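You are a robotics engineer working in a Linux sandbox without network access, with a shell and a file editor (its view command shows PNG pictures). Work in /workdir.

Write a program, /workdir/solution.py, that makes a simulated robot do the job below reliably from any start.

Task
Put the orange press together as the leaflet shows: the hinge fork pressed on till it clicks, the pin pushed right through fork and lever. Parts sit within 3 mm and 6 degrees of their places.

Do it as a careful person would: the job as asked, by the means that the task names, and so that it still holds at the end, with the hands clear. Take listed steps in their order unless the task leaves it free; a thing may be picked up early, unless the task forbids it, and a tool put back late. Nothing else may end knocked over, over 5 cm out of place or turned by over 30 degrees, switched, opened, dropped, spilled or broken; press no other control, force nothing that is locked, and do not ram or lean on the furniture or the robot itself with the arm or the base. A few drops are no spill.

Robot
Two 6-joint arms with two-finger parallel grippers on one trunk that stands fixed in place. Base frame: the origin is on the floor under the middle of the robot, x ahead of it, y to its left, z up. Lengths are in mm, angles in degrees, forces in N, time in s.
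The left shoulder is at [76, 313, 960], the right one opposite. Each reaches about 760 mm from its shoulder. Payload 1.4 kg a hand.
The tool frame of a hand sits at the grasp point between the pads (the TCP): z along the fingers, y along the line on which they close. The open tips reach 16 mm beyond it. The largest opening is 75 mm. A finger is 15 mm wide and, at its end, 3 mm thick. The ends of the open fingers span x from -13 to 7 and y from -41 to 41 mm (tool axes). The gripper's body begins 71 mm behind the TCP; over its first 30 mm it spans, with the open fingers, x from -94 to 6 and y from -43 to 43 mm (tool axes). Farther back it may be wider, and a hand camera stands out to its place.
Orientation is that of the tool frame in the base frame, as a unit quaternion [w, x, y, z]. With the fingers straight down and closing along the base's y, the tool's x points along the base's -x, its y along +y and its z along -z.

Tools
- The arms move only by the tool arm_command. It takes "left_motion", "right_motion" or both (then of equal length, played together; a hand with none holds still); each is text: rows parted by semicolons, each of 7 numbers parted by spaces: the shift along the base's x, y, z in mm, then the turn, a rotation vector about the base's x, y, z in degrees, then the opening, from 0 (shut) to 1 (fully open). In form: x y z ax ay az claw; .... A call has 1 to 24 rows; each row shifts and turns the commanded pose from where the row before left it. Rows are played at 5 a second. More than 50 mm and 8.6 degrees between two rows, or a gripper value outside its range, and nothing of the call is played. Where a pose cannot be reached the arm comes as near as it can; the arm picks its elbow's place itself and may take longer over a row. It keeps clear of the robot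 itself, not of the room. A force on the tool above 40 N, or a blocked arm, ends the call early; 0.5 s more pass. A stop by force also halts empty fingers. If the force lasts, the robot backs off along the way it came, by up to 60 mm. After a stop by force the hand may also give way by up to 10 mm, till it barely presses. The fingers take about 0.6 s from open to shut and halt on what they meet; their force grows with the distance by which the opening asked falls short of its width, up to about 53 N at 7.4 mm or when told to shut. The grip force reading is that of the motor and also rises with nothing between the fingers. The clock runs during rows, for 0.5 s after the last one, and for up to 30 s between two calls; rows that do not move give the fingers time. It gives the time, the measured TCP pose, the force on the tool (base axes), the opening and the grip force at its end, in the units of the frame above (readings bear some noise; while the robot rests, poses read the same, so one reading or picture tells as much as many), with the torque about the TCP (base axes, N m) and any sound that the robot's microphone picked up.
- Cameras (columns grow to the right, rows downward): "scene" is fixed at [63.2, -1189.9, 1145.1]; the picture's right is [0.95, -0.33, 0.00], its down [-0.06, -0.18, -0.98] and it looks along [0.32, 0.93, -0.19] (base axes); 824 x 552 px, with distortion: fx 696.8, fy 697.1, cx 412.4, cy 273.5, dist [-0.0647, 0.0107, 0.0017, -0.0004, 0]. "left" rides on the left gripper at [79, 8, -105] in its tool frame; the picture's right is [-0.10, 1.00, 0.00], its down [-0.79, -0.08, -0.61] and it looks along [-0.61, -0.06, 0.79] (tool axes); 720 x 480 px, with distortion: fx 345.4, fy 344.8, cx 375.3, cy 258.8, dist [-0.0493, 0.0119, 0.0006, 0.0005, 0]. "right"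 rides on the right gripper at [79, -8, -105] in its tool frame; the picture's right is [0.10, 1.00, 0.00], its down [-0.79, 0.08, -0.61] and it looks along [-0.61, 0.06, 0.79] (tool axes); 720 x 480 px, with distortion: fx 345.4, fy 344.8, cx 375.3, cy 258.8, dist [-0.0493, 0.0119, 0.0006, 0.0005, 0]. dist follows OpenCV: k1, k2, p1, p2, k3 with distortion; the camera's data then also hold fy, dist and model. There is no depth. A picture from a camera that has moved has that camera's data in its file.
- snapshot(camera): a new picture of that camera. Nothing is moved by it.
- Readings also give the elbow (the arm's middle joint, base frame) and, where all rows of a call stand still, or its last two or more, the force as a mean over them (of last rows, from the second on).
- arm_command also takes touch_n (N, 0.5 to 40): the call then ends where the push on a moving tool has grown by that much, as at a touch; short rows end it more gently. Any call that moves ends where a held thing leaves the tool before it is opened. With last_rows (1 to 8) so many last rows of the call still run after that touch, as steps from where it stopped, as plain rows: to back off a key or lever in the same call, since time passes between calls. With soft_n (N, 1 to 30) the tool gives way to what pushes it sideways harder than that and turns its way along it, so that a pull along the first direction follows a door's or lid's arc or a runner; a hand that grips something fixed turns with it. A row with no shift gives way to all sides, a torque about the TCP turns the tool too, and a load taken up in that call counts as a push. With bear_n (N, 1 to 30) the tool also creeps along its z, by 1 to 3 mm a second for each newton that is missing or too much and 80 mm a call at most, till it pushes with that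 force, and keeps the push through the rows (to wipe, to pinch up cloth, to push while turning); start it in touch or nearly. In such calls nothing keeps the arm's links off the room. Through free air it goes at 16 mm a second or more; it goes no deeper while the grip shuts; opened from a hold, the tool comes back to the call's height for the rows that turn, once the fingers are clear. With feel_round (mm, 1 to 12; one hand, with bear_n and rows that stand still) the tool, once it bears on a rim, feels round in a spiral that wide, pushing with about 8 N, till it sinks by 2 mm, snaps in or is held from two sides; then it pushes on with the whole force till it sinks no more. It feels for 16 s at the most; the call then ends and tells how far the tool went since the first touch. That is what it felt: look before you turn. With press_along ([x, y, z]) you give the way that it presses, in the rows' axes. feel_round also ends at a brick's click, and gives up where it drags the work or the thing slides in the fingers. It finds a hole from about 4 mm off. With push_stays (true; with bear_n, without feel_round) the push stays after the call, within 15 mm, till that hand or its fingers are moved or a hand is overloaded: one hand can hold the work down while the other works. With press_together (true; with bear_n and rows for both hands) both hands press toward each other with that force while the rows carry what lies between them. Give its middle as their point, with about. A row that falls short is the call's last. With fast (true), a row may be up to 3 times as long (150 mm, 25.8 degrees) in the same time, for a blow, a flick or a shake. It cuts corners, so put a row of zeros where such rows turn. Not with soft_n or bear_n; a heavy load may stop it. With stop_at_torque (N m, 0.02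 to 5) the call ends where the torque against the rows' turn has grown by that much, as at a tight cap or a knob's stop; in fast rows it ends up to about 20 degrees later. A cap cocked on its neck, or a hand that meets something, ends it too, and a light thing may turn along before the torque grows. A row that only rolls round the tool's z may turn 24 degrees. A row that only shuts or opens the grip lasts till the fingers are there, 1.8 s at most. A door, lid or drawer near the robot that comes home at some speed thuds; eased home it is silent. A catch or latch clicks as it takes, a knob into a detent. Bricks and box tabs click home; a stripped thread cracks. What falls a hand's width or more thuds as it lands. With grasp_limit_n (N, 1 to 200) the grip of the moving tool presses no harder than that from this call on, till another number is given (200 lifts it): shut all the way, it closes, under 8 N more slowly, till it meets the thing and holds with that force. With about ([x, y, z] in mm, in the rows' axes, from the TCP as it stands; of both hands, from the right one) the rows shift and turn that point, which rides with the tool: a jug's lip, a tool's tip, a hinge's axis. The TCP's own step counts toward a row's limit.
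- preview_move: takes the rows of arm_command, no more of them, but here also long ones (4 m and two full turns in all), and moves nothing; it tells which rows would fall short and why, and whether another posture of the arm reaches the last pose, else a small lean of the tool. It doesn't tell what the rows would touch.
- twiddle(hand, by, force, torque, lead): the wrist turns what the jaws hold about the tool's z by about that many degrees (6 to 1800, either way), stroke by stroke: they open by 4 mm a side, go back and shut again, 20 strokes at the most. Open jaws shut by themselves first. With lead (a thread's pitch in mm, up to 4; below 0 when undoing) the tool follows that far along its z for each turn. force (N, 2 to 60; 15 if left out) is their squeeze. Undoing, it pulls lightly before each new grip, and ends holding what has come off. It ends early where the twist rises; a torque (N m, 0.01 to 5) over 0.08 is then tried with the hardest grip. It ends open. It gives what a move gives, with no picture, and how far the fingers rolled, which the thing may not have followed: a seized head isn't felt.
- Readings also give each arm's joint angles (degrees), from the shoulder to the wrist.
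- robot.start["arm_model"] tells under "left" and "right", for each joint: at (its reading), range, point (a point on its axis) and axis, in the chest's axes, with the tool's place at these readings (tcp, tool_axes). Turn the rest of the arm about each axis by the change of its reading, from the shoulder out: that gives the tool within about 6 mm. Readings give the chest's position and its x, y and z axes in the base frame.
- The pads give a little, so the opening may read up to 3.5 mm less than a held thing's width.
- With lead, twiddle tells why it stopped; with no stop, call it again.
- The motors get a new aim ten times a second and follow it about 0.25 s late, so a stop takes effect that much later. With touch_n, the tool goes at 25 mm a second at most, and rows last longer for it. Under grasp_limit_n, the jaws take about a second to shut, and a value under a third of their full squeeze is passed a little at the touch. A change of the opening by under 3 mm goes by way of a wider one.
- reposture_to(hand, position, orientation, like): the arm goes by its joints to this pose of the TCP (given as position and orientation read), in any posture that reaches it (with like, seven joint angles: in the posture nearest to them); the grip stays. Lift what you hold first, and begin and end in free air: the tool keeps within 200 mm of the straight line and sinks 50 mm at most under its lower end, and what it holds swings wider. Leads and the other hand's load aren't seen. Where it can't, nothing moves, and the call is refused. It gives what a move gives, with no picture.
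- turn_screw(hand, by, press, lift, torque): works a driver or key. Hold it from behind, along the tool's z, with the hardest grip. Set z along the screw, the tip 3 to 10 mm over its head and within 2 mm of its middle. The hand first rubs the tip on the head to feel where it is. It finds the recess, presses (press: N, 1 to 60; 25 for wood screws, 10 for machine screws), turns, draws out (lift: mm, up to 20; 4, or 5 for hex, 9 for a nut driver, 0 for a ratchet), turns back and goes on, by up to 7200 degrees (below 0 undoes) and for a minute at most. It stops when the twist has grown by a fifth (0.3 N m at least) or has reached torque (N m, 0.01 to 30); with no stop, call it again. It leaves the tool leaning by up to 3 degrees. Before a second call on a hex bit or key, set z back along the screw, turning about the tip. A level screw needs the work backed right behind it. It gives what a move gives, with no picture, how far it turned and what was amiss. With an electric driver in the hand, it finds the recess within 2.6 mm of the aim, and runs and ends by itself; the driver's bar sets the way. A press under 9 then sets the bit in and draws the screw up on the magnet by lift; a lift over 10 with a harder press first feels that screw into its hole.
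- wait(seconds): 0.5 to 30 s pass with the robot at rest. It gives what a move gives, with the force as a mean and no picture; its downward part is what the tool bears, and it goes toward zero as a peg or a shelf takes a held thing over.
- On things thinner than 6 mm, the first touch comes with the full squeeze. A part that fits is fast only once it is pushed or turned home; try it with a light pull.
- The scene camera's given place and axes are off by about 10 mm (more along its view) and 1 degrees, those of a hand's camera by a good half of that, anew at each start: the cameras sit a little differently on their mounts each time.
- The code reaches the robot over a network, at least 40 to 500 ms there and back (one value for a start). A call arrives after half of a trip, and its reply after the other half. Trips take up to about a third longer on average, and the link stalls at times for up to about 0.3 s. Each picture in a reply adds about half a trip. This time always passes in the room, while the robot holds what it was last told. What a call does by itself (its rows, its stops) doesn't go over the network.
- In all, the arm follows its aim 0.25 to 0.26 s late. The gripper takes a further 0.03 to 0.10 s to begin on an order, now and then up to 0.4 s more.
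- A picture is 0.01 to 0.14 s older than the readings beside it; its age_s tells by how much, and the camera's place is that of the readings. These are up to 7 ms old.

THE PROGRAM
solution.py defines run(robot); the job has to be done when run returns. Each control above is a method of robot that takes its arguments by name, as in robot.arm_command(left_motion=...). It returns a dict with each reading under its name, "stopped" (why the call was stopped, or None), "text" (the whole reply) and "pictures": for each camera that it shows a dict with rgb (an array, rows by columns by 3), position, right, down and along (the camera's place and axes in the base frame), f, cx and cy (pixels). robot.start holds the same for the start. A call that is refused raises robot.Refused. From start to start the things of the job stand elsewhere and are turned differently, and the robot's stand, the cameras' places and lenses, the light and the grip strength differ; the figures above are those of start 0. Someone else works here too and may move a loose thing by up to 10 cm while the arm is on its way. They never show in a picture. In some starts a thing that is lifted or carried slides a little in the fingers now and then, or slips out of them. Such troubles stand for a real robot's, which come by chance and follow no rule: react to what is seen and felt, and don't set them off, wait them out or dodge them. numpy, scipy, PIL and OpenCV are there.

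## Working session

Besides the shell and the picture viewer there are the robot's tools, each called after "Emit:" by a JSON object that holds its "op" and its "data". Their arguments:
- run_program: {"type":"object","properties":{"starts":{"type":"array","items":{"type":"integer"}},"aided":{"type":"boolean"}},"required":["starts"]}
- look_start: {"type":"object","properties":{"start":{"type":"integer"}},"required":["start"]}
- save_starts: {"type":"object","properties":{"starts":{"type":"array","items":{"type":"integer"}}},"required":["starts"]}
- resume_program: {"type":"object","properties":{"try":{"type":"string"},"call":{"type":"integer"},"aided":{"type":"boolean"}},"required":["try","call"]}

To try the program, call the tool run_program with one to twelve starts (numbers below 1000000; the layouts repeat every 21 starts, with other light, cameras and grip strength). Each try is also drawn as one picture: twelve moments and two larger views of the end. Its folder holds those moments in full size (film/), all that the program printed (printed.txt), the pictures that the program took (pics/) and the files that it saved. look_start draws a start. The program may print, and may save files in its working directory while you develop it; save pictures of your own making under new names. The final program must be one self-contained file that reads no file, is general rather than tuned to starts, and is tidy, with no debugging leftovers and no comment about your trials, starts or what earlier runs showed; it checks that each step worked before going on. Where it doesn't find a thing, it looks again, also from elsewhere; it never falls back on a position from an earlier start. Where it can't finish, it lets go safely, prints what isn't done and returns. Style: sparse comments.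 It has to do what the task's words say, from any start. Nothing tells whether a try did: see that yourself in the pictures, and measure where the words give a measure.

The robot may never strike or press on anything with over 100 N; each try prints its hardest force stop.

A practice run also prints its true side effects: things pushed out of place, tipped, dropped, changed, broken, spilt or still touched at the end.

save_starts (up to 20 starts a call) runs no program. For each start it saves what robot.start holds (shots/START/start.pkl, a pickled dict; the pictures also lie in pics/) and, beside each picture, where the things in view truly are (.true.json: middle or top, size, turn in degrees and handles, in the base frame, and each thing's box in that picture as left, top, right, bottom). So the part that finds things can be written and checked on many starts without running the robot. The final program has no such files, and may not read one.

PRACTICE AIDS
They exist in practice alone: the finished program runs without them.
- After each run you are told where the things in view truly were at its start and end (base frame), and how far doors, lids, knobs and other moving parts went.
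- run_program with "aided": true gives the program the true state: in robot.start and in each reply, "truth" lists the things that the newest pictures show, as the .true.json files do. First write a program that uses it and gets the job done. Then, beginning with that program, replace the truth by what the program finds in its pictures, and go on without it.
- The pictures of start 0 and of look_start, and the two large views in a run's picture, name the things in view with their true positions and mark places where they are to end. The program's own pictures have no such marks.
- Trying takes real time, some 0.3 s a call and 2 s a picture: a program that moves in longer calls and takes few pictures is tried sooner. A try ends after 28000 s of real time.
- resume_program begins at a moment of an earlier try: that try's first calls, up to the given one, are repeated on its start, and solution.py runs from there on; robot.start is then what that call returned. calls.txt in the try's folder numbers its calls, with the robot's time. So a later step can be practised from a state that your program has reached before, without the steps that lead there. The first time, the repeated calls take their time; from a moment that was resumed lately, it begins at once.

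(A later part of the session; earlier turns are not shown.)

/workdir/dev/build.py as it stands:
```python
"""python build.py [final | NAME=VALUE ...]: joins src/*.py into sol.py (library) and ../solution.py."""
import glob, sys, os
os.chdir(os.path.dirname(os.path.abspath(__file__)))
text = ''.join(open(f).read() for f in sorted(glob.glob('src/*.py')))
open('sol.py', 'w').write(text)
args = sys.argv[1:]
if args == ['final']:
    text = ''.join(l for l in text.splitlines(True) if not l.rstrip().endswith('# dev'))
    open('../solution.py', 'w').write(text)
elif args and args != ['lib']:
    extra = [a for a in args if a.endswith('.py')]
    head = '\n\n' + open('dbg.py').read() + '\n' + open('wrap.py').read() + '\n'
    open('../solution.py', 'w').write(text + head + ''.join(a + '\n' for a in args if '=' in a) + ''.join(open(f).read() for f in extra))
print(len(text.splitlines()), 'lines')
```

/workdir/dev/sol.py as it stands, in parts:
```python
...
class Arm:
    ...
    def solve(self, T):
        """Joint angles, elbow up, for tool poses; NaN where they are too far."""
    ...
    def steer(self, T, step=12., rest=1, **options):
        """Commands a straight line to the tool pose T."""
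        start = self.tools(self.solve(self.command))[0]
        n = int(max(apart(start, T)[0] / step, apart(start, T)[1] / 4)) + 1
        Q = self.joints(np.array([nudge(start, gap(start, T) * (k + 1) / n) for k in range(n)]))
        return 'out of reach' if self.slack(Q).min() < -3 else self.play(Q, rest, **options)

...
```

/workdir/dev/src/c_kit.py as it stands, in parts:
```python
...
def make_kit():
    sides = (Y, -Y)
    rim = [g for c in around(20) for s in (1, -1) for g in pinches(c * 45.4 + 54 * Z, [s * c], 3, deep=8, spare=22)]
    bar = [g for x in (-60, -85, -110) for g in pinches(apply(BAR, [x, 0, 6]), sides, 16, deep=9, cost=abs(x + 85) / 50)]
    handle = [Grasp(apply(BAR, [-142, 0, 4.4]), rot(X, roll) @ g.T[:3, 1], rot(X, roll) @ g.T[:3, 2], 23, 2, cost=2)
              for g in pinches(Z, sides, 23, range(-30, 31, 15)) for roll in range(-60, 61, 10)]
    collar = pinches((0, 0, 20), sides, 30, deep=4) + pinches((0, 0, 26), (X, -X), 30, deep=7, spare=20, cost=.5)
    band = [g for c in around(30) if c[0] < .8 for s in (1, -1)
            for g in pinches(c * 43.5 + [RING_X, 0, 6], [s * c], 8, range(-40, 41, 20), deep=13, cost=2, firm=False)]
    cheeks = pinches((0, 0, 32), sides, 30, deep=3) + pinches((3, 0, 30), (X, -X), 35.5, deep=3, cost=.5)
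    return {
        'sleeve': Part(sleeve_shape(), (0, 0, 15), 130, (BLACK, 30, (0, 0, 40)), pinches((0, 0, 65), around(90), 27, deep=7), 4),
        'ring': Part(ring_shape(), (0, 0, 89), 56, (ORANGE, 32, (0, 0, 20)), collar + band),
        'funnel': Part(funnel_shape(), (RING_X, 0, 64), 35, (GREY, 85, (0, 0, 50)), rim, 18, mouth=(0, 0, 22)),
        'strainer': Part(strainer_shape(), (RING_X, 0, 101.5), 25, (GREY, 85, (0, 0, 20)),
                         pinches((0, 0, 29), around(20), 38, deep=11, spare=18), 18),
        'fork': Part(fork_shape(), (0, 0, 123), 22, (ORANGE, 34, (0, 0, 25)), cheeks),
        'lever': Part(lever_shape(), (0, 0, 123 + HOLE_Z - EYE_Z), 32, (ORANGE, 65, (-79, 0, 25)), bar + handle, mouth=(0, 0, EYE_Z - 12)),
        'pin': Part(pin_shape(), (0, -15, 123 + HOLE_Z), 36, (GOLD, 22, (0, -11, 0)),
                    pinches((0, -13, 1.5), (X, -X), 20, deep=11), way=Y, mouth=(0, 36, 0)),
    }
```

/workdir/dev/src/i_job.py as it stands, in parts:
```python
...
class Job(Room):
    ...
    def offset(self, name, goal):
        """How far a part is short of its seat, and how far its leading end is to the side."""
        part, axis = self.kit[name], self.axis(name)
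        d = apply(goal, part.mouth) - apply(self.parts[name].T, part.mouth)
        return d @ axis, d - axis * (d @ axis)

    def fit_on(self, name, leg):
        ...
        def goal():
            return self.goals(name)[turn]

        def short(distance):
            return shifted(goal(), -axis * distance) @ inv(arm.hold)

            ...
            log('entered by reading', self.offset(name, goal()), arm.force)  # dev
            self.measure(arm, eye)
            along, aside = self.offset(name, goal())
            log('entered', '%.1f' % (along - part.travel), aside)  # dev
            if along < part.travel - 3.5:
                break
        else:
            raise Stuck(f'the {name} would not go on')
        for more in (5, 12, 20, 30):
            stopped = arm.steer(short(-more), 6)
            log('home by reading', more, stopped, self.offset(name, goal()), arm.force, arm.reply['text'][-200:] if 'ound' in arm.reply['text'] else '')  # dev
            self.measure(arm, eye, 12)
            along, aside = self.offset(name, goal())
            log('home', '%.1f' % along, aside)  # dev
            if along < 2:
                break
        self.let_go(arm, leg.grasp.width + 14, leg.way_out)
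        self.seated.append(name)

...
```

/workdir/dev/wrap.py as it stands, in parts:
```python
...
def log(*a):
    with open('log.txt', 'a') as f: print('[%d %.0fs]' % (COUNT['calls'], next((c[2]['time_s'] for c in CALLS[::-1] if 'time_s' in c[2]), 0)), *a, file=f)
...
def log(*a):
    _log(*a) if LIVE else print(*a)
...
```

```bash
cd /workdir/dev; python - <<'E'
import pickle
C=pickle.load(open('../runs/012_start1/calls.pkl','rb'))
for k,kw,r in C[-32:-14]:
    print(k,{a:(b if len(str(b))<200 else str(b)[:200]) for a,b in kw.items()}); print('   ',r.get('text','')[:600].replace('\n',' | ') if k!='snapshot' else '')
E
ls ../runs/012_start1/pics | grep png | tail -16; tail -32 ../runs/012_start1/calls.txt | cut -c1-150
```

```text
snapshot {'camera': 'right'}
    
arm_command {'left_motion': '0.093 1.396 5.299 -0.753 -0.374 0.099 0.000;0.000 0.000 0.000 0.000 0.000 0.000 0.000'}
    time_s: 317.8 | left_position: [458.6, -38.4, 892.5] | left_orientation: [-0.019, 0.93, 0.277, 0.242] | left_wrist_force: [0.4, -0.8, 1.3] | left_ft_torque: [-0.03, 0.04, -0.01] | left_gripper_width: 37.3 | left_grip_force: 49.0 | left_joint angles: [53.0, 51.4, 0.0, 59.8, 60.4, 116.9, -95.8] | left_elbow: [195.6, 118.5, 1124.9] | right_position: [508.3, -176.8, 930.6] | right_orientation: [0.236, -0.431, 0.809, 0.323] | right_wrist_force: [-1.2, -0.7, 0.6] | right_ft_torque: [0.03, 0.0, 0.03] | right_gripper_width: 44.7 | right_grip_force: 0.1 | right_joint angles: [3.3, 39.4, 0.0, 68.7, 59.8, 44.0, -47.6] | right_elbow: [2
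arm_command {'left_motion': '0.000 0.000 0.000 0.000 0.000 0.000 0.693;0.000 0.000 0.000 0.000 0.000 0.000 0.693;0.000 0.000 0.000 0.000 0.000 0.000 0.693'}
    time_s: 319.1 | left_position: [458.1, -38.2, 891.8] | left_orientation: [-0.019, 0.93, 0.277, 0.242] | left_wrist_force: [0.5, -0.3, 0.1] | left_mean force: [0.74, -1.57, 0.23] | left_ft_torque: [0.0, 0.05, 0.0] | left_gripper_width: 52.4 | left_grip_force: 0.1 | left_joint angles: [53.0, 51.3, 0.0, 60.1, 60.3, 117.0, -95.8] | left_elbow: [196.0, 118.7, 1126.2] | right_position: [508.4, -176.8, 930.6] | right_orientation: [0.236, -0.431, 0.809, 0.323] | right_wrist_force: [-0.6, 0.1, -0.4] | right_mean force: [-1.06, -0.11, -0.19] | right_ft_torque: [-0.03, 0.02, -0.03] | right_gripper_width: 44.7 | right_grip_force: 0.0 | ri
arm_command {'left_motion': '-0.043 -0.091 7.682 -0.012 -0.016 0.009 0.693;0.048 0.096 7.755 -0.009 -0.015 0.009 0.693;0.050 0.094 7.758 -0.009 -0.015 0.009 0.693;0.052 0.091 7.761 -0.010 -0.016 0.009 0.693;0.054 0.089 7.764 -0.0'}
    time_s: 321.3 | left_position: [457.5, -36.1, 944.1] | left_orientation: [-0.021, 0.93, 0.277, 0.241] | left_wrist_force: [-0.4, 0.8, -0.3] | left_ft_torque: [0.01, 0.01, 0.01] | left_gripper_width: 52.4 | left_grip_force: 0.0 | left_joint angles: [52.9, 50.3, 0.0, 50.1, 71.5, 116.9, -95.9] | left_elbow: [191.3, 121.8, 1127.6] | right_position: [508.4, -176.7, 930.6] | right_orientation: [0.237, -0.431, 0.809, 0.323] | right_wrist_force: [-0.3, -0.4, -0.7] | right_ft_torque: [-0.03, -0.01, 0.03] | right_gripper_width: 44.7 | right_grip_force: 0.0 | right_joint angles: [3.3, 39.4, 0.0, 68.7, 59.8, 44.0, -47.6] | right_elbow: 
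arm_command {'left_motion': '-0.530 2.165 -2.642 0.183 0.170 0.058 0.693;7.822 18.040 3.132 -1.488 0.228 3.803 0.693;12.877 36.480 5.924 -2.951 0.352 7.635 0.693;9.210 36.664 5.470 -2.911 0.222 7.672 0.693;5.615 36.444 5.015 -2.8'}
    time_s: 326.5 | left_position: [313.1, 426.6, 988.6] | left_orientation: [0.117, 0.002, 0.993, 0.019] | left_wrist_force: [-0.6, -1.2, -0.9] | left_ft_torque: [0.03, 0.03, -0.01] | left_gripper_width: 52.4 | left_grip_force: 0.1 | left_joint angles: [-25.0, -1.1, 0.0, 102.9, 65.1, 86.3, -24.8] | left_elbow: [72.7, 307.5, 1224.1] | right_position: [508.7, -176.5, 930.6] | right_orientation: [0.237, -0.432, 0.808, 0.323] | right_wrist_force: [0.3, -0.2, -0.2] | right_ft_torque: [-0.02, -0.01, 0.03] | right_gripper_width: 44.7 | right_grip_force: 0.0 | right_joint angles: [3.3, 39.4, 0.0, 68.7, 59.7, 44.0, -47.6] | right_elbow:
arm_command {'right_motion': '-0.010 0.056 0.520 -0.364 -0.129 -0.129 0.793;-3.974 -3.576 -1.501 -0.789 1.844 -1.986 0.793;-8.045 -6.953 -2.861 -1.559 3.608 -4.047 0.793;-8.147 -6.685 -2.699 -1.539 3.499 -4.144 0.793;-8.217 -6.416'}
    time_s: 332.1 | left_position: [313.2, 426.5, 988.6] | left_orientation: [0.117, 0.002, 0.993, 0.019] | left_wrist_force: [0.0, 0.3, -0.5] | left_ft_torque: [0.02, 0.01, -0.02] | left_gripper_width: 52.4 | left_grip_force: 0.1 | left_joint angles: [-25.0, -1.1, 0.0, 102.9, 65.1, 86.3, -24.8] | left_elbow: [72.7, 307.5, 1224.1] | right_position: [331.3, -294.3, 864.9] | right_orientation: [0.001, 0.503, 0.864, -0.002] | right_wrist_force: [-1.2, 1.5, -0.6] | right_ft_torque: [-0.04, 0.0, 0.02] | right_gripper_width: 59.5 | right_grip_force: 0.0 | right_joint angles: [-6.2, 10.9, 0.0, 119.7, 49.4, 90.2, 54.2] | right_elbow: [1
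arm_command {'right_motion': '-7.506 -5.286 -3.871 -2.019 0.628 -4.970 0.793;-7.569 -5.459 -3.900 -2.076 0.485 -4.943 0.793;-7.652 -5.638 -3.904 -2.134 0.343 -4.910 0.793;-7.752 -5.817 -3.879 -2.193 0.203 -4.871 0.793;-7.870 -5.99'}
    time_s: 335.0 | left_position: [313.1, 426.5, 988.6] | left_orientation: [0.117, 0.002, 0.993, 0.019] | left_wrist_force: [0.0, 0.1, 0.3] | left_mean force: [0.21, -0.06, 0.08] | left_ft_torque: [0.01, 0.02, 0.02] | left_gripper_width: 52.4 | left_grip_force: 0.0 | left_joint angles: [-25.0, -1.1, 0.0, 102.9, 65.1, 86.3, -24.8] | left_elbow: [72.7, 307.5, 1224.1] | right_position: [264.5, -346.0, 826.7] | right_orientation: [0.077, 0.769, 0.619, -0.14] | right_wrist_force: [-0.3, 0.3, -0.2] | right_mean force: [0.24, 0.13, 0.57] | right_ft_torque: [0.05, 0.0, -0.02] | right_gripper_width: 59.5 | right_grip_force: 0.0 | right_j
snapshot {'camera': 'right'}
    
arm_command {'right_motion': '0.470 -0.404 -11.289 -0.034 -0.232 0.444 0.793;0.382 -0.337 -11.307 -0.034 -0.233 0.444 0.793'}
    time_s: 336.2 | left_position: [313.1, 426.6, 988.6] | left_orientation: [0.117, 0.002, 0.993, 0.019] | left_wrist_force: [0.7, -0.1, -0.5] | left_ft_torque: [0.03, 0.03, -0.02] | left_gripper_width: 52.4 | left_grip_force: 0.0 | left_joint angles: [-25.0, -1.1, 0.0, 102.9, 65.1, 86.3, -24.8] | left_elbow: [72.7, 307.5, 1224.1] | right_position: [264.6, -347.6, 802.9] | right_orientation: [0.081, 0.766, 0.622, -0.139] | right_wrist_force: [-0.4, 0.2, 0.7] | right_ft_torque: [-0.01, 0.03, -0.02] | right_gripper_width: 59.5 | right_grip_force: 0.1 | right_joint angles: [-10.3, 4.6, 0.0, 143.0, 35.7, 108.2, 92.0] | right_elbow:
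arm_command {'right_motion': '-0.010 -0.031 -9.952 -0.001 -0.003 0.000 0.793;-0.097 0.034 -9.972 -0.001 -0.005 -0.000 0.793;-0.093 0.033 -9.971 -0.001 -0.005 -0.000 0.793;0.000 0.000 0.000 0.000 0.000 0.000 0.793'}
    time_s: 337.6 | left_position: [313.1, 426.6, 988.6] | left_orientation: [0.117, 0.002, 0.993, 0.019] | left_wrist_force: [0.2, 0.1, -0.6] | left_ft_torque: [0.01, 0.01, 0.0] | left_gripper_width: 52.4 | left_grip_force: 0.0 | left_joint angles: [-25.0, -1.1, 0.0, 102.9, 65.1, 86.3, -24.8] | left_elbow: [72.7, 307.5, 1224.1] | right_position: [265.3, -346.7, 772.6] | right_orientation: [0.081, 0.765, 0.623, -0.139] | right_wrist_force: [0.4, -0.4, 0.2] | right_ft_torque: [-0.02, 0.0, 0.0] | right_gripper_width: 59.5 | right_grip_force: 0.1 | right_joint angles: [-10.1, 11.2, 0.0, 145.4, 26.9, 108.2, 92.1] | right_elbow: [130
arm_command {'right_motion': '-0.953 -0.007 -0.220 -0.052 -0.040 -0.040 0.793;0.000 0.000 0.000 0.000 0.000 0.000 0.793'}
    time_s: 338.5 | left_position: [313.1, 426.6, 988.6] | left_orientation: [0.117, 0.002, 0.993, 0.019] | left_wrist_force: [0.1, 0.1, 0.3] | left_ft_torque: [0.06, 0.01, -0.03] | left_gripper_width: 52.4 | left_grip_force: 0.1 | left_joint angles: [-25.0, -1.1, 0.0, 102.9, 65.1, 86.3, -24.8] | left_elbow: [72.7, 307.5, 1224.1] | right_position: [264.3, -346.8, 771.9] | right_orientation: [0.081, 0.765, 0.623, -0.139] | right_wrist_force: [0.1, -1.1, -0.7] | right_ft_torque: [-0.02, 0.0, 0.0] | right_gripper_width: 59.5 | right_grip_force: 0.2 | right_joint angles: [-10.1, 11.2, 0.0, 145.6, 26.7, 108.2, 92.1] | right_elbow: [1
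snapshot {'camera': 'right'}
    
arm_command {'right_motion': '0.000 0.000 0.000 0.000 0.000 0.000 0.000;0.000 0.000 0.000 0.000 0.000 0.000 0.000;0.000 0.000 0.000 0.000 0.000 0.000 0.000;0.000 0.000 0.000 0.000 0.000 0.000 0.000'}
    time_s: 340.5 | left_position: [313.1, 426.6, 988.7] | left_orientation: [0.117, 0.002, 0.993, 0.019] | left_wrist_force: [0.4, 0.9, -0.2] | left_mean force: [0.17, -0.14, -0.19] | left_ft_torque: [-0.02, 0.02, -0.03] | left_gripper_width: 52.4 | left_grip_force: 0.0 | left_joint angles: [-25.0, -1.1, 0.0, 102.9, 65.1, 86.3, -24.8] | left_elbow: [72.7, 307.5, 1224.1] | right_position: [264.7, -347.1, 771.6] | right_orientation: [0.081, 0.765, 0.624, -0.139] | right_wrist_force: [0.7, 1.0, 1.5] | right_mean force: [0.06, -0.15, 1.63] | right_ft_torque: [0.04, -0.01, 0.01] | right_gripper_width: 35.4 | right_grip_force: 50.9 | r
arm_command {'right_motion': '0.357 0.190 7.803 -0.004 0.020 0.057 0.000;0.269 0.256 7.783 -0.004 0.018 0.057 0.000;0.272 0.255 7.784 -0.004 0.018 0.057 0.000;0.274 0.255 7.784 -0.004 0.017 0.057 0.000;0.277 0.255 7.785 -0.004 0.0'}
    time_s: 342.7 | left_position: [313.1, 426.6, 988.7] | left_orientation: [0.117, 0.002, 0.993, 0.019] | left_wrist_force: [-0.5, -0.2, -0.7] | left_ft_torque: [-0.03, 0.04, -0.01] | left_gripper_width: 52.4 | left_grip_force: 0.0 | left_joint angles: [-25.0, -1.1, 0.0, 102.9, 65.1, 86.3, -24.8] | left_elbow: [72.7, 307.5, 1224.1] | right_position: [265.6, -345.0, 825.6] | right_orientation: [0.08, 0.762, 0.627, -0.141] | right_wrist_force: [1.4, 0.0, -0.3] | right_ft_torque: [-0.03, 0.05, 0.0] | right_gripper_width: 0.1 | right_grip_force: 39.1 | right_joint angles: [-9.6, 0.9, 0.0, 140.2, 42.7, 108.2, 92.2] | right_elbow: [
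snapshot {'camera': 'right'}
    
arm_command {'right_motion': '0.000 0.000 0.000 0.000 0.000 0.000 1.000;0.000 0.000 0.000 0.000 0.000 0.000 1.000;0.000 0.000 0.000 0.000 0.000 0.000 1.000'}
    time_s: 344.3 | left_position: [313.1, 426.6, 988.7] | left_orientation: [0.117, 0.002, 0.993, 0.019] | left_wrist_force: [0.0, -0.6, -0.3] | left_mean force: [0.09, -0.07, 0.03] | left_ft_torque: [0.04, 0.0, 0.0] | left_gripper_width: 52.4 | left_grip_force: 0.0 | left_joint angles: [-25.0, -1.1, 0.0, 102.9, 65.1, 86.3, -24.8] | left_elbow: [72.7, 307.5, 1224.1] | right_position: [265.8, -345.0, 826.6] | right_orientation: [0.079, 0.762, 0.627, -0.141] | right_wrist_force: [-0.3, -0.2, 0.1] | right_mean force: [-0.94, -0.3, -0.03] | right_ft_torque: [0.0, 0.01, 0.01] | right_gripper_width: 74.5 | right_grip_force: 0.1 | right
arm_command {'right_motion': '0.812 -0.089 8.977 0.213 0.375 0.204 1.000;0.157 -0.027 17.951 0.001 0.005 0.000 1.000;0.082 -0.014 8.978 0.000 0.002 0.000 1.000;1.567 4.728 2.790 2.139 -0.585 -0.759 1.000;3.324 9.389 6.400 4.268 -1'}
    time_s: 347.3 | left_position: [313.1, 426.6, 988.7] | left_orientation: [0.117, 0.002, 0.993, 0.019] | left_wrist_force: [0.4, 0.8, -0.2] | left_mean force: [0.43, 0.04, 0.13] | left_ft_torque: [0.01, -0.01, -0.01] | left_gripper_width: 52.4 | left_grip_force: 0.0 | left_joint angles: [-25.0, -1.1, 0.0, 102.9, 65.1, 86.3, -24.8] | left_elbow: [72.7, 307.5, 1224.1] | right_position: [279.8, -308.2, 891.4] | right_orientation: [-0.016, 0.801, 0.598, -0.018] | right_wrist_force: [-0.2, 0.2, -0.2] | right_mean force: [0.49, 0.09, -0.23] | right_ft_torque: [0.01, 0.0, -0.02] | right_gripper_width: 74.5 | right_grip_force: 0.0 | ri
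snapshot {'camera': 'right'}
    
204_right.png
206_left.png
207_right.png
210_left.png
211_right.png
219_right.png
223_right.png
226_right.png
229_right.png
232_right.png
234_right.png
236_right.png
238_left.png
241_left.png
243_left.png
245_left.png
179 315.5 s snapshot
180 317.8 s arm_command
181 319.1 s arm_command
182 321.3 s arm_command
183 326.5 s arm_command
184 332.1 s arm_command
185 335.0 s arm_command
186 335.1 s snapshot
187 336.2 s arm_command
188 337.6 s arm_command
189 338.5 s arm_command
190 338.6 s snapshot
191 340.5 s arm_command
192 342.7 s arm_command
193 342.7 s snapshot
194 344.3 s arm_command
195 347.3 s arm_command
196 347.3 s snapshot
197 350.8 s arm_command
198 350.8 s snapshot
199 354.8 s arm_command
200 354.8 s snapshot
201 360.5 s arm_command
202 360.5 s snapshot
203 367.0 s arm_command
204 367.1 s snapshot
205 373.3 s arm_command
206 373.4 s snapshot
207 378.4 s arm_command
208 378.4 s snapshot
209 382.6 s arm_command
210 382.7 s snapshot
```

View /workdir/runs/012_start1/film.png

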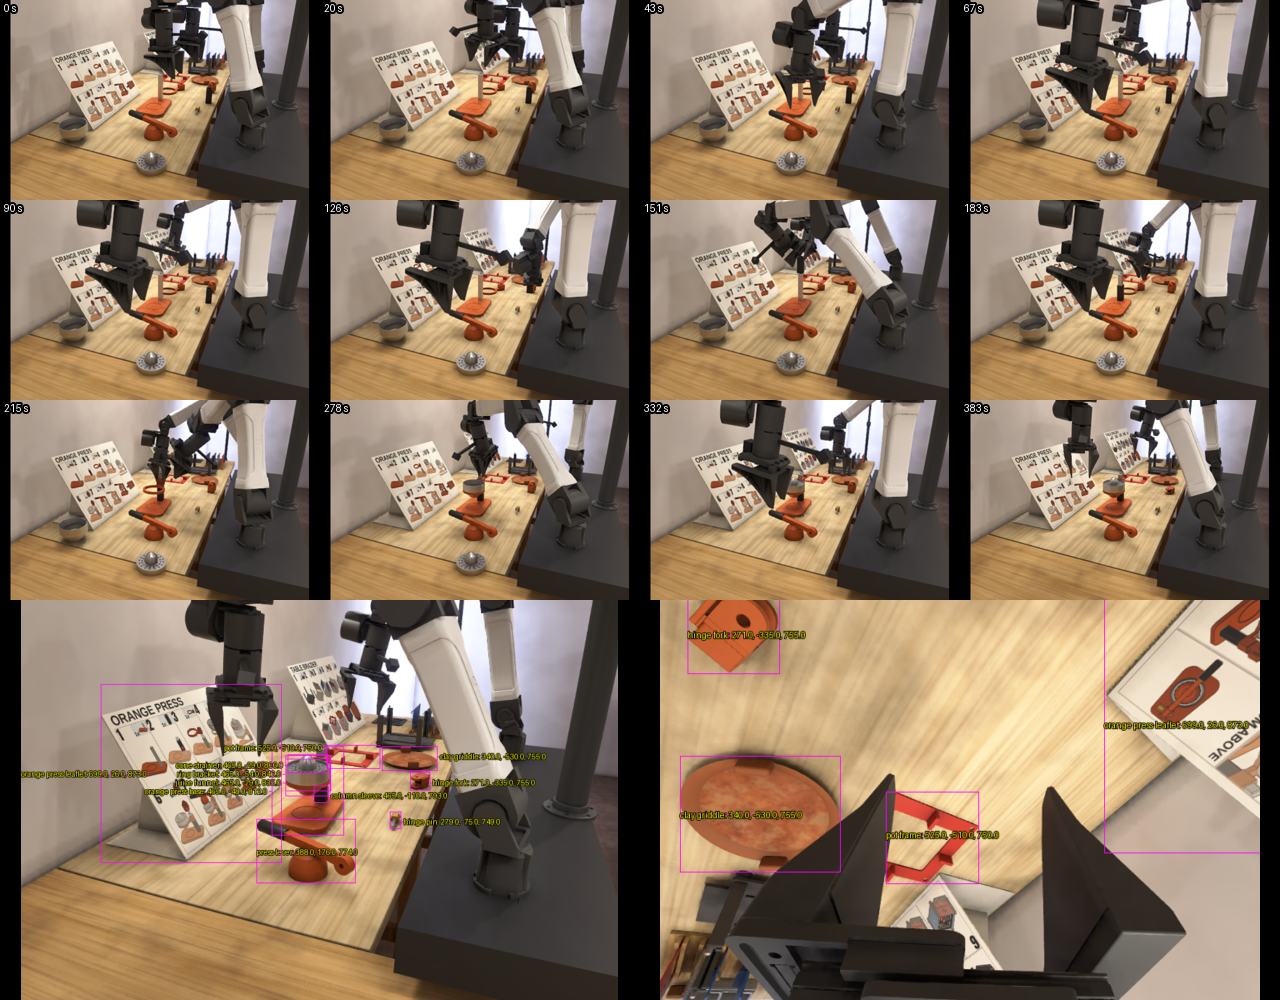

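```bash
cd /workdir/runs/012_start1; python - <<'E'
import cv2,numpy as np
ims=[cv2.imread('pics/%s.png'%n)[::-1,::-1] for n in ('219_right','223_right','226_right','229_right')]
cv2.imwrite('/tmp/a.png',np.vstack([np.hstack(ims[:2]),np.hstack(ims[2:])]))
import pickle
C=pickle.load(open('calls.pkl','rb'))
r=[c for c in C if c[2].get('time_s')==342.7][0][2]
print(r['text'][900:], r['stopped'], r.keys())
E
cat printed.txt
```

```text
 None dict_keys(['stopped', 'text', 'time_s', 'left_position', 'left_orientation', 'left_wrist_force', 'left_ft_torque', 'left_gripper_width', 'left_grip_force', 'left_joint angles', 'left_elbow', 'right_position', 'right_orientation', 'right_wrist_force', 'right_ft_torque', 'right_gripper_width', 'right_grip_force', 'right_joint angles', 'right_elbow', "right joints allow a turn about the tool's z of", 'chest position', 'chest axes'])
STUCK the fork was not found
cpu 42 ['sleeve', 'ring', 'funnel', 'strainer']
```

View /tmp/a.png

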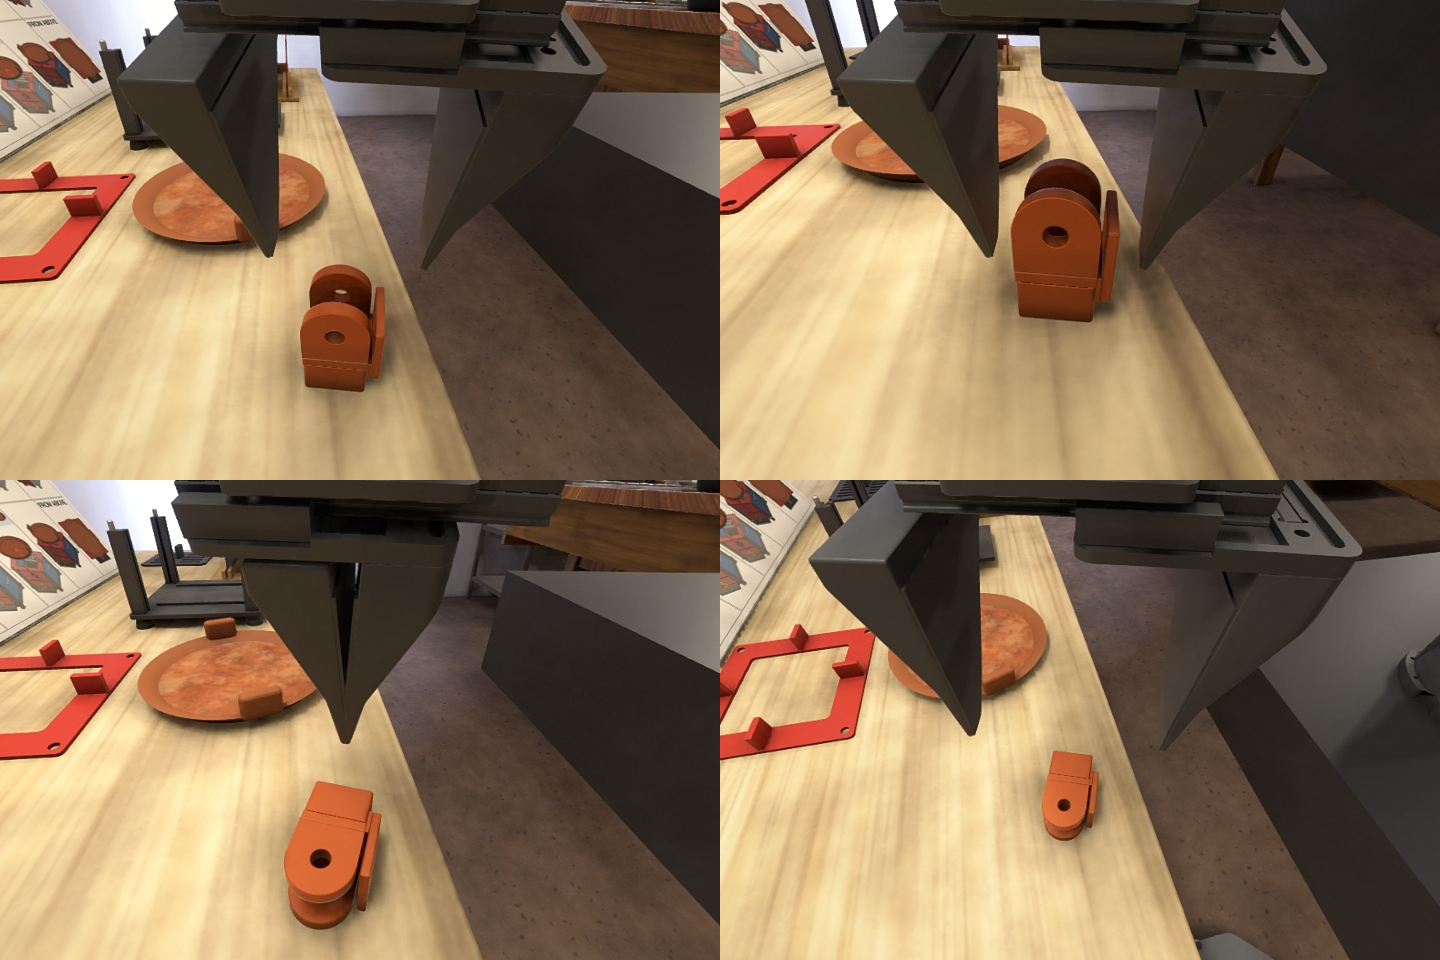

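```bash
cd /workdir/dev; python - <<'E'
import pickle
C=pickle.load(open('../runs/012_start1/calls.pkl','rb'))
r=[c for c in C if c[2].get('time_s')==342.7][0][2]
print(r['text'])
E
sed -i 's/pinches((3, 0, 30), (X, -X), 35.5, deep=3, cost=.5)/pinches((3, 0, 30), (X, -X), 35.5, deep=3, cost=9)/' src/c_kit.py
python - <<'E'
import re
s=open('/workdir/dev/src/i_job.py').read()
s=s.replace("""        for more in (5, 12, 20, 30):
            stopped = arm.steer(short(-more), 6)
            log('home by reading', more, stopped, self.offset(name, goal()), arm.force, arm.reply['text'][-200:] if 'ound' in arm.reply['text'] else '')  # dev
""","""        for more in (5, 12, 20, 30, 40, 50, 60):
            stopped = arm.steer(short(-more), 6, 3)
            log('home by reading', more, stopped, self.offset(name, goal()), arm.force, arm.reply[arm.side + '_ft_torque'], np.degrees(arm.solve(arm.command)[0] - arm.q), {k: v for k, v in arm.reply.items() if 'left' not in k and 'right' not in k and 'chest' not in k and k not in ('text', 'pictures')})  # dev
""")
open('/workdir/dev/src/i_job.py','w').write(s)
E
python build.py "RESUME='/workdir/runs/012_start1/marks/006_plan_fork_c182.pkl'"
```

```text
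time_s: 342.7
left_position: [313.1, 426.6, 988.7]
left_orientation: [0.117, 0.002, 0.993, 0.019]
left_wrist_force: [-0.5, -0.2, -0.7]
left_ft_torque: [-0.03, 0.04, -0.01]
left_gripper_width: 52.4
left_grip_force: 0.0
left_joint angles: [-25.0, -1.1, 0.0, 102.9, 65.1, 86.3, -24.8]
left_elbow: [72.7, 307.5, 1224.1]
right_position: [265.6, -345.0, 825.6]
right_orientation: [0.08, 0.762, 0.627, -0.141]
right_wrist_force: [1.4, 0.0, -0.3]
right_ft_torque: [-0.03, 0.05, 0.0]
right_gripper_width: 0.1
right_grip_force: 39.1
right_joint angles: [-9.6, 0.9, 0.0, 140.2, 42.7, 108.2, 92.2]
right_elbow: [85.4, -305.2, 1224.7]
right joints allow a turn about the tool's z of: [20.0, -230.0]
chest position: [0.1, -0.0, 960.1]
chest axes: [[1.0, 0.0, 0.0], [0.0, 1.0, 0.0], [0.0, 0.0, 1.0]]
1617 lines
```

Emit:
{"op": "resume_program", "data": {"try": "012_start1", "call": 182}}

```text
start 1: the program ran to its end; ended at 587 s after 170 calls; force stops 0; side effects: none; picture: runs/013_start1/film.png
truly, at the start (base frame, mm): column sleeve middle [254.0, -203.0, 777.0], turned 14.0 degrees; ring bracket middle [468.0, -287.0, 757.0], turned -135.0 degrees; juice funnel middle [622.0, 306.0, 771.0], turned 6.0 degrees; cone strainer middle [316.0, 342.0, 765.0], turned -29.0 degrees; press lever middle [388.0, 176.0, 774.0], turned 162.0 degrees; hinge pin middle [279.0, -75.0, 749.0], turned 5.0 degrees; hinge fork middle [265.0, -349.0, 768.0], turned 167.0 degrees; orange press base middle [465.0, -48.0, 812.0], turned -90.0 degrees; orange press leaflet middle [699.0, 26.0, 873.0], turned -89.0 degrees; clay griddle middle [340.0, -530.0, 755.0], turned -70.0 degrees
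truly, at the end (base frame, mm): column sleeve middle [465.0, -111.0, 793.0], turned -179.0 degrees; ring bracket middle [465.0, -54.0, 846.0], turned -90.0 degrees; juice funnel middle [465.0, -30.0, 835.0], turned -90.0 degrees; cone strainer middle [316.0, 341.0, 765.0], turned -30.0 degrees; press lever middle [465.0, 4.0, 861.0], turned -86.0 degrees; hinge fork middle [465.0, -113.0, 894.0], turned -90.0 degrees; orange press base middle [465.0, -48.0, 812.0], turned -90.0 degrees; corn husk tamale middle [350.0, 716.0, 760.0], turned -1.0 degrees; banana leaf tamale middle [278.0, 716.0, 760.0], turned 2.0 degrees; orange press leaflet middle [699.0, 26.0, 873.0], turned -89.0 degrees; clay griddle middle [340.0, -530.0, 755.0], turned -70.0 degrees; tamale tray middle [245.0, 780.0, 746.0], turned 0.0 degrees
STUCK no way to carry the pin
cpu 44 ['sleeve', 'ring', 'funnel', 'strainer', 'fork', 'lever']
```

```bash
cd /workdir/runs/013_start1; cut -c1-330 log.txt; sed -n 140,185p calls.txt | tr '\n' ';'
```

```text
[182 0s] leg fork right hops 2 cost 6.7 grasp [-0. -1. -0.] [ 0.2  0.  -1. ] 0.0 0.0
[185 332s] respot fork 0.95 [-0.5 -1.2  0.2 -0.8  0.2  0.9]
[185 332s] take miss [  8.4   0.8 -55.1  -1.2  -0.    0.4]
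[191 337s] respot fork 0.94 [ 0.2  0.6 -0.2 -0.2  0.2  0.1]
[191 337s] take miss [ 1.3 -0.5  1.2 -0.1 -0.2  0.2]
[192 339s] gripped 29.7 51.1
[194 341s] feel fork 0.85 [-0.4 -0.2  0.4  0.2 -0.1  0.1]
[196 346s] feel fork 0.87 [ 0.1 -0.1 -0.2  0.2 -0.1  0.2]
[199 350s] set down [ 0.7 -1.   0.  -0.1  0.2  0.2]
[203 354s] respot fork 0.94 [ 0.3 -2.7  1.  -0.2  0.6  0.3]
[203 354s] leg fork right hops 1 cost 1.7 grasp [0. 1. 0.] [-0.3  0.  -0.9] 0.0 0.0
[206 364s] respot fork 0.89 [ 3.3  1.4  0.9 -0.8 -0.7  0.2]
[206 364s] take miss [ 20.9   1.9 -52.3  -0.5  -0.7   0.2]
[210 368s] respot fork 0.89 [ 0.3  0.7 -0.4 -0.1 -0.1 -0. ]
[210 368s] take miss [ 1.2  0.3  0.1 -0.2  0.  -0.1]
[211 370s] gripped 29.9 50.1
[213 372s] feel fork 0.86 [-0.2 -0.2  0.4 -0.1 -0.1  0. ]
[216 383s] feel fork 0.78 [-0.   0.   0.  -0.1  0.2 -0.1]
[220 391s] measure 0.97/65 0.00/0 0.70/49 0.52/115 0.33/83 0.81/293 0.97/205 0.45/46 0.87/127 0.86/130 0.27/60 0.82/57 [-0.2 -1.6  0.4 -0.  -0.2 -0.2] [ 0.3  0.7 -1.6 -0.1  0.1 -0.1]
[225 395s] measure 0.98/60 0.00/0 0.64/36 0.88/148 0.31/118 0.83/295 0.98/191 0.45/46 0.88/125 0.87/142 0.29/43 0.80/54 [ 0.2  0.5 -1.1 -0.2  0.1  0.1] [-0.1  0.2 -0.1  0.  -0.  -0.1]
[225 395s] poised 0.7 1.5 [-0.1 -0.3  0. ] [ 0.2 -0.4 -0.6]
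[226 398s] entered by reading (14.41863814242356, array([ 0.2, -0.2,  0. ])) [ 0.2 -0.4 -0.3]
[228 398s] measure 0.98/59 0.00/0 0.46/28 0.88/144 0.28/111 0.86/288 0.98/187 0.37/45 0.87/120 0.86/144 0.30/42 0.74/56 [-0.7  0.3  0.2  0.1 -0.1  0.1] [-0.  0.  0. -0.  0.  0.]
[228 398s] entered -7.4 [ 0.  -0.4  0. ]
[229 400s] home by reading 5 None (3.1026202342127362, array([0.4, 0.2, 0. ])) [2.  0.4 3. ] [-0.29, 0.31, 0.29] [ 0.2  0.4  1.2 -1.7  0.4  0.6] {'stopped': None, 'time_s': 400.5, 'heard': 'snap'}
[231 400s] measure 0.99/63 0.00/0 0.55/24 0.89/139 0.28/106 0.85/296 0.98/178 0.33/45 0.89/95 0.86/142 0.28/44 0.73/50 [-1.1  1.1  0.6 -0.  -0.1  0.1] [-0.  -0.1  0.4 -0.   0.   0. ]
[231 400s] home 3.5 [ 0.4 -0.5  0. ]
[232 403s] home by reading 12 None (3.354671997261903, array([ 1.1, -1.4,  0. ])) [-1.  -0.2  4.9] [-0.28, -0.1, -0.12] [ 0.2  1.   1.5 -2.5  1.1  0.7] {'stopped': None, 'time_s': 403.4}
[234 403s] measure 0.99/62 0.00/0 0.49/25 0.90/136 0.31/103 0.85/294 0.98/177 0.39/45 0.89/95 0.87/140 0.29/46 0.73/50 [-0.2 -0.2  0.4  0.  -0.1 -0.1] [-0.1  0.2  0.2 -0.   0.  -0. ]
[234 403s] home 3.6 [ 0.6 -0.5  0. ]
[235 406s] home by reading 20 None (3.1109152447620545, array([ 1.4, -2.1,  0. ])) [ 0.1 -1.7  9.3] [-0.49, 0.04, 0.1] [ 0.2  1.8  1.9 -3.4  1.3  0.6] {'stopped': None, 'time_s': 406.4}
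[237 406s] measure 0.99/63 0.00/0 0.54/22 0.89/134 0.32/103 0.86/288 0.98/177 0.44/45 0.90/96 0.87/141 0.29/46 0.73/52 [-0.1 -0.7  0.3 -0.  -0.1 -0.1] [-0.1  0.2  0.2 -0.  -0.  -0. ]
[237 406s] home 3.6 [ 0.8 -0.5  0. ]
[238 409s] home by reading 30 None (2.8869462069296787, array([ 1.5, -2. ,  0. ])) [-1.7 -2.6 11.8] [-0.52, 0.04, 0.04] [ 0.5  2.5  2.8 -5.1  2.1  0.9] {'stopped': None, 'time_s': 409.4}
[240 409s] measure 0.99/62 0.00/0 0.53/20 0.83/143 0.32/108 0.87/286 0.98/175 0.39/45 0.90/97 0.88/141 0.25/47 0.71/55 [-0.  -0.4  0.6  0.  -0.  -0.1] [-0.2  0.1 -0.1 -0.  -0.  -0. ]
[240 409s] home 3.5 [ 0.8 -0.5  0. ]
[241 412s] home by reading 40 None (2.8939597783805766, array([ 1.7, -2.1,  0. ])) [-2.9 -5.  15. ] [-0.46, 0.19, 0.15] [ 1.   3.5  2.8 -6.   3.6  1.3] {'stopped': None, 'time_s': 412.4}
[243 412s] measure 0.99/58 0.00/0 0.58/18 0.89/162 0.31/113 0.87/282 0.98/178 0.39/45 0.90/93 0.87/140 0.29/49 0.64/54 [-0.  -0.1  1.   0.1 -0.   0. ] [-0.2 -0.2 -0.1  0.  -0.   0. ]
[243 412s] home 3.5 [ 0.9 -1.   0. ]
[244 416s] home by reading 50 None (3.070358765441597, array([ 1.6, -3.1,  0. ])) [-3.7 -6.7 17.4] [-0.45, 0.4, 0.34] [ 1.4  4.3  3.2 -7.2  5.   1.6] {'stopped': None, 'time_s': 415.7}
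[246 416s] measure 0.99/54 0.00/0 0.66/16 0.90/180 0.33/115 0.84/260 0.98/179 0.49/45 0.89/93 0.88/139 0.27/47 0.67/54 [-0.2 -0.2  0.8 -0.  -0.   0. ] [-0.2 -0.4 -0.3  0.1 -0.   0. ]
[246 416s] home 3.2 [ 0.9 -0.3  0. ]
[247 419s] home by reading 60 None (2.479383292026455, array([ 1.4, -4. ,  0. ])) [-5.6 -9.8 19.3] [-0.55, 0.22, 0.29] [ 2.   4.9  3.1 -8.1  7.4  2.1] {'stopped': None, 'time_s': 419.0}
[249 419s] measure 1.00/46 0.00/0 0.85/9 0.94/221 0.27/134 0.80/278 0.98/180 0.35/45 0.89/91 0.87/139 0.30/48 0.68/57 [-0.2 -0.2  1.2  0.  -0.   0.2] [-0.   0.  -0.1 -0.  -0.  -0. ]
[249 419s] home 3.1 [ 0.9 -0.5  0. ]
[252 427s] leg lever left hops 2 cost 7.1 grasp [-0. -1. -0.] [ 0.  0. -1.] 0.0 0.0
[256 444s] respot lever 0.03 [  4.5 -15.2  -2.4  -1.   -0.2   0. ]
[256 444s]   search 0.88 [ 11.2 -56.1   0.5  -0.6  -0.1  -2.6]
[257 446s] leg lever right hops 1 cost 2.1 grasp [-0. -1. -0.] [-0.6 -0.  -0.8] 0.0 0.0
[261 456s] respot lever 0.79 [ 3.9 -1.   1.4 -0.3 -0.8 -0.2]
[261 456s] take miss [-31.8  -0.2 -41.1  -0.2   1.   -0.2]
[267 462s] respot lever 0.59 [-2.2  0.7  1.1 -0.1  0.   0.1]
[267 462s]   search 0.59 [-2.2  0.7  1.1 -0.1  0.   0.1]
[267 462s] take miss [-0.1 -0.4  4.   0.1 -0.1  0.2]
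[272 469s] respot lever 0.61 [-0.5  0.7  0.2  0.3 -0.1  0. ]
[272 469s]   search 0.61 [-0.5  0.7  0.2  0.3 -0.1  0. ]
[272 469s] take miss [ 1.2 -1.   2.3  0.3  0.2 -0.4]
[275 474s] respot lever 0.63 [-0.5  0.1 -0.2 -0.2  0.2  0.2]
[275 474s]   search 0.63 [-0.5  0.1 -0.2 -0.2  0.2  0.2]
[275 474s] take miss [-0.2  0.8 -0.7 -0.  -0.3  0.6]
[276 479s] gripped 15.6 51.0
[278 481s] feel lever 0.65 [ 1.6 -0.2  3.1  0.  -2.5 -0.3]
[281 490s] feel lever 0.71 [-0.1 -0.   0.4  0.   0.7  0. ]
[285 497s] measure 0.00/0 0.00/0 0.00/0 0.71/22 0.00/0 0.00/0 0.75/150 0.99/70 0.25/47 0.87/122 0.91/196 0.28/39 0.83/166 0.66/278 [-1.8  0.4 -0.7  0.  -0.2  0.3] [ 1.  -0.1 -1.4 -0.   0.2 -0.1]
[292 504s] measure 0.00/0 0.00/0 0.00/0 0.49/12 0.00/0 0.00/0 0.73/168 0.99/70 0.31/47 0.88/118 0.92/202 0.26/48 0.84/173 0.80/191 [-0.3 -1.1 -0.2 -0.1  0.3  0.1] [-0.4  0.1 -0.  -0.1 -0.1  0. ]
[292 504s] poised 0.6 1.9 [0.9 1.9 0. ] [ 0.5 -0.3 -0.6]
[295 505s] measure 0.00/0 0.00/0 0.00/0 0.45/9 0.00/0 0.00/0 0.72/170 0.99/70 0.26/47 0.87/117 0.91/206 0.22/51 0.84/168 0.79/190 [ 0.4 -0.1 -0.2 -0.   0.2  0. ] [-0.2  0.2 -0.2 -0.  -0.  -0.1]
[295 505s] poised 0.6 4.0 [0.8 0.6 0. ] [ 0.  -0.2 -0.1]
[303 512s] measure 0.00/0 0.00/0 0.00/0 0.48/7 0.00/0 0.00/0 0.74/155 0.99/70 0.25/47 0.86/116 0.91/209 0.24/55 0.84/173 0.80/193 [ 0.2 -0.   0.   0.1  0.2 -0. ] [-0.2  0.1 -0.   0.  -0.  -0. ]
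[303 512s] poised 1.5 6.7 [-0.   0.9  0. ] [-0.2  0.2  0.1]
[304 514s] entered by reading (26.136749103654665, array([0.2, 0.3, 0. ])) [ 1.7  0.9 -3.2]
[306 514s] measure 0.00/0 0.00/0 0.00/0 0.51/21 0.00/0 0.00/0 0.74/169 0.99/71 0.26/47 0.87/115 0.90/198 0.33/40 0.86/156 0.72/241 [-0.4  0.1  0.1 -0.   0.1 -0.2] [ 0.2 -0.2  0.1 -0.   0.   0.1]
[306 514s] entered -5.8 [0.8 1.1 0. ]
[307 518s] home by reading 5 None (-2.132163282925376, array([0.9, 0.7, 0. ])) [1.7 1.3 2.1] [-0.35, 0.07, 0.02] [-0.2  0.5 -0.2 -0.1 -0.5 -0. ] {'stopped': None, 'time_s': 517.5}
[309 518s] measure 0.00/0 0.00/0 0.00/0 0.86/63 0.49/17 0.00/0 0.72/166 0.99/70 0.25/46 0.86/111 0.87/194 0.06/2 0.86/115 0.70/279 [ 1.4  1.   1.1 -0.1 -0.2  0. ] [ 0.1  0.4  0.   0.   0.  -0.1]
[309 518s] home -0.0 [-0.1 -0.1  0. ]
[312 524s] leg pin right hops 1 cost 4.1 grasp [-1. -0. -0.] [-0.   0.5 -0.9] 0.0 0.0
[316 537s] respot pin 0.93 [-0.6  4.1 -1.3  0.4 -0.1  0.3]
[316 537s] take miss [-22.5  -0.9 -50.3   0.2   0.2   0.4]
[321 542s] respot pin 0.85 [ 0.2 -0.6  0.4 -0.2 -0.1  0.1]
[321 542s] take miss [ 0.1  1.   0.9  0.1 -0.3  0.1]
[322 544s] gripped 19.5 50.9
[324 547s] lost pin 0.1
[327 552s] seek pin 0.91
[327 552s] leg pin right hops 1 cost 5.8 grasp [-1. -0. -0.] [-0.   0.5 -0.9] 0.0 0.0
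[329 556s] respot pin 0.95 [-0.2  0.9 -0.2  0.2  0.2 -0.2]
[329 556s] take miss [-27.3  -0.4 -49.1   0.2   0.2  -0.4]
[334 561s] respot pin 0.84 [ 0.3 -0.6  0.3 -0.1 -0.1  0.1]
[334 561s] take miss [ 0.5  1.4  0.4 -0.2 -0.4  0.3]
[335 562s] gripped 19.3 51.3
[337 564s] lost pin 0.3
[340 570s] seek pin 0.91
[340 570s] leg pin right hops 1 cost 5.7 grasp [-1. -0. -0.] [-0.   0.5 -0.9] 0.0 0.0
[342 574s] respot pin 0.94 [-0.1  1.1 -0.5  0.1  0.3 -0.2]
[342 574s] take miss [-26.3  -1.5 -49.6   0.3   0.4  -0.3]
[348 579s] respot pin 0.87 [-0.5  0.2  0.5 -0.1 -0.2  0.2]
[348 579s] take miss [ 0.5  0.3  0.3 -0.2 -0.1  0.4]
[349 581s] gripped 19.5 51.2
[351 583s] feel pin 0.93 [ 0.2 -0.1 -0.2 -0.   0.1 -0.4]
[352 587s] move fell short right stopped in row 15 (right hand): the held thing left the tool; the commanded pose is now the measured one (0.0, 0.0)
140 263.5 s arm_command;141 263.5 s snapshot;142 263.6 s snapshot;143 265.4 s arm_command;144 266.6 s arm_command;145 268.8 s arm_command;146 277.7 s arm_command;147 278.6 s arm_command;148 282.6 s arm_command;149 282.7 s snapshot;150 284.0 s arm_command;151 285.4 s arm_command;152 286.3 s arm_command;153 287.3 s arm_command;154 288.2 s arm_command;155 288.3 s snapshot;156 290.0 s arm_command;157 291.9 s arm_command;158 292.0 s snapshot;159 297.3 s arm_command;160 297.3 s snapshot;161 301.2 s arm_command;162 301.3 s snapshot;163 301.4 s snapshot;164 304.0 s arm_command;165 304.9 s arm_command;166 305.9 s arm_command;167 306.9 s arm_command;168 306.9 s snapshot;169 307.0 s snapshot;170 308.5 s arm_command;171 309.5 s arm_command;172 309.5 s snapshot;173 309.6 s snapshot;174 312.1 s arm_command;175 312.1 s snapshot;176 312.2 s snapshot;177 314.6 s arm_command;178 314.6 s snapshot;179 314.7 s snapshot;180 316.9 s arm_command;181 318.5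 s arm_command;182 320.6 s arm_command;183 327.4 s arm_command;184 331.5 s arm_command;185 331.5 s snapshot;
```

View /workdir/runs/013_start1/film.png

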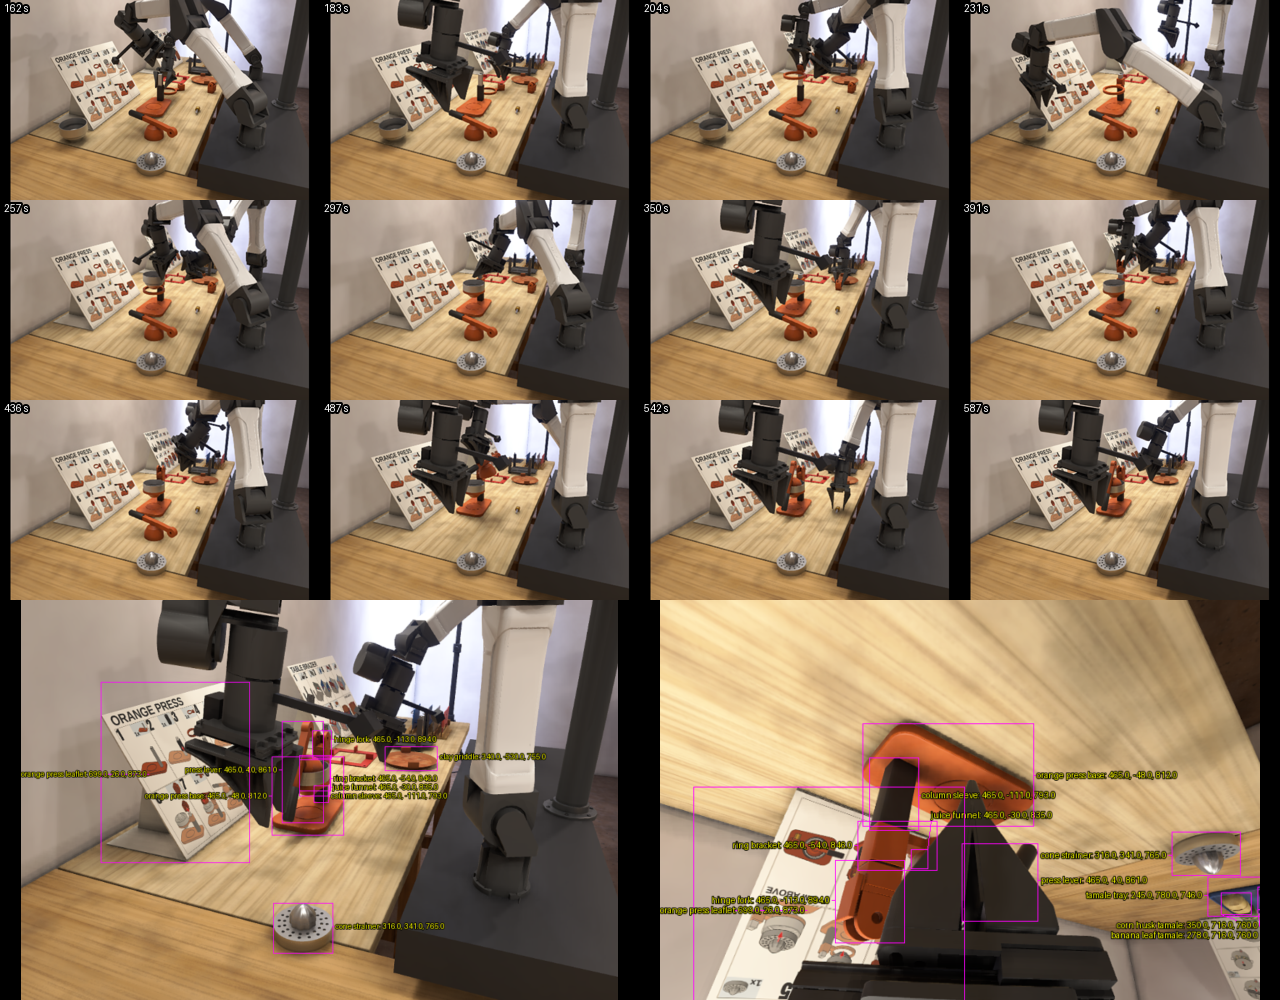

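```bash
cd /workdir/runs/013_start1; ls pics/*.png | tail -14 | tr '\n' ' '; python - <<'E'
import cv2,numpy as np,glob
fs=sorted(glob.glob('pics/*.png'))[-12:]
ims=[cv2.resize(cv2.imread(n)[::-1,::-1][140:400,215:475],(350,350),interpolation=cv2.INTER_CUBIC) for n in fs]
cv2.imwrite('/tmp/a.png',np.vstack([np.hstack(ims[i:i+4]) for i in range(0,12,4)]))
E
```

```text
pics/349_left.png pics/351_right.png pics/352_left.png pics/359_right.png pics/365_right.png pics/368_right.png pics/371_right.png pics/373_right.png pics/378_right.png pics/381_right.png pics/384_right.png pics/387_right.png pics/393_right.png pics/396_right.png 
```

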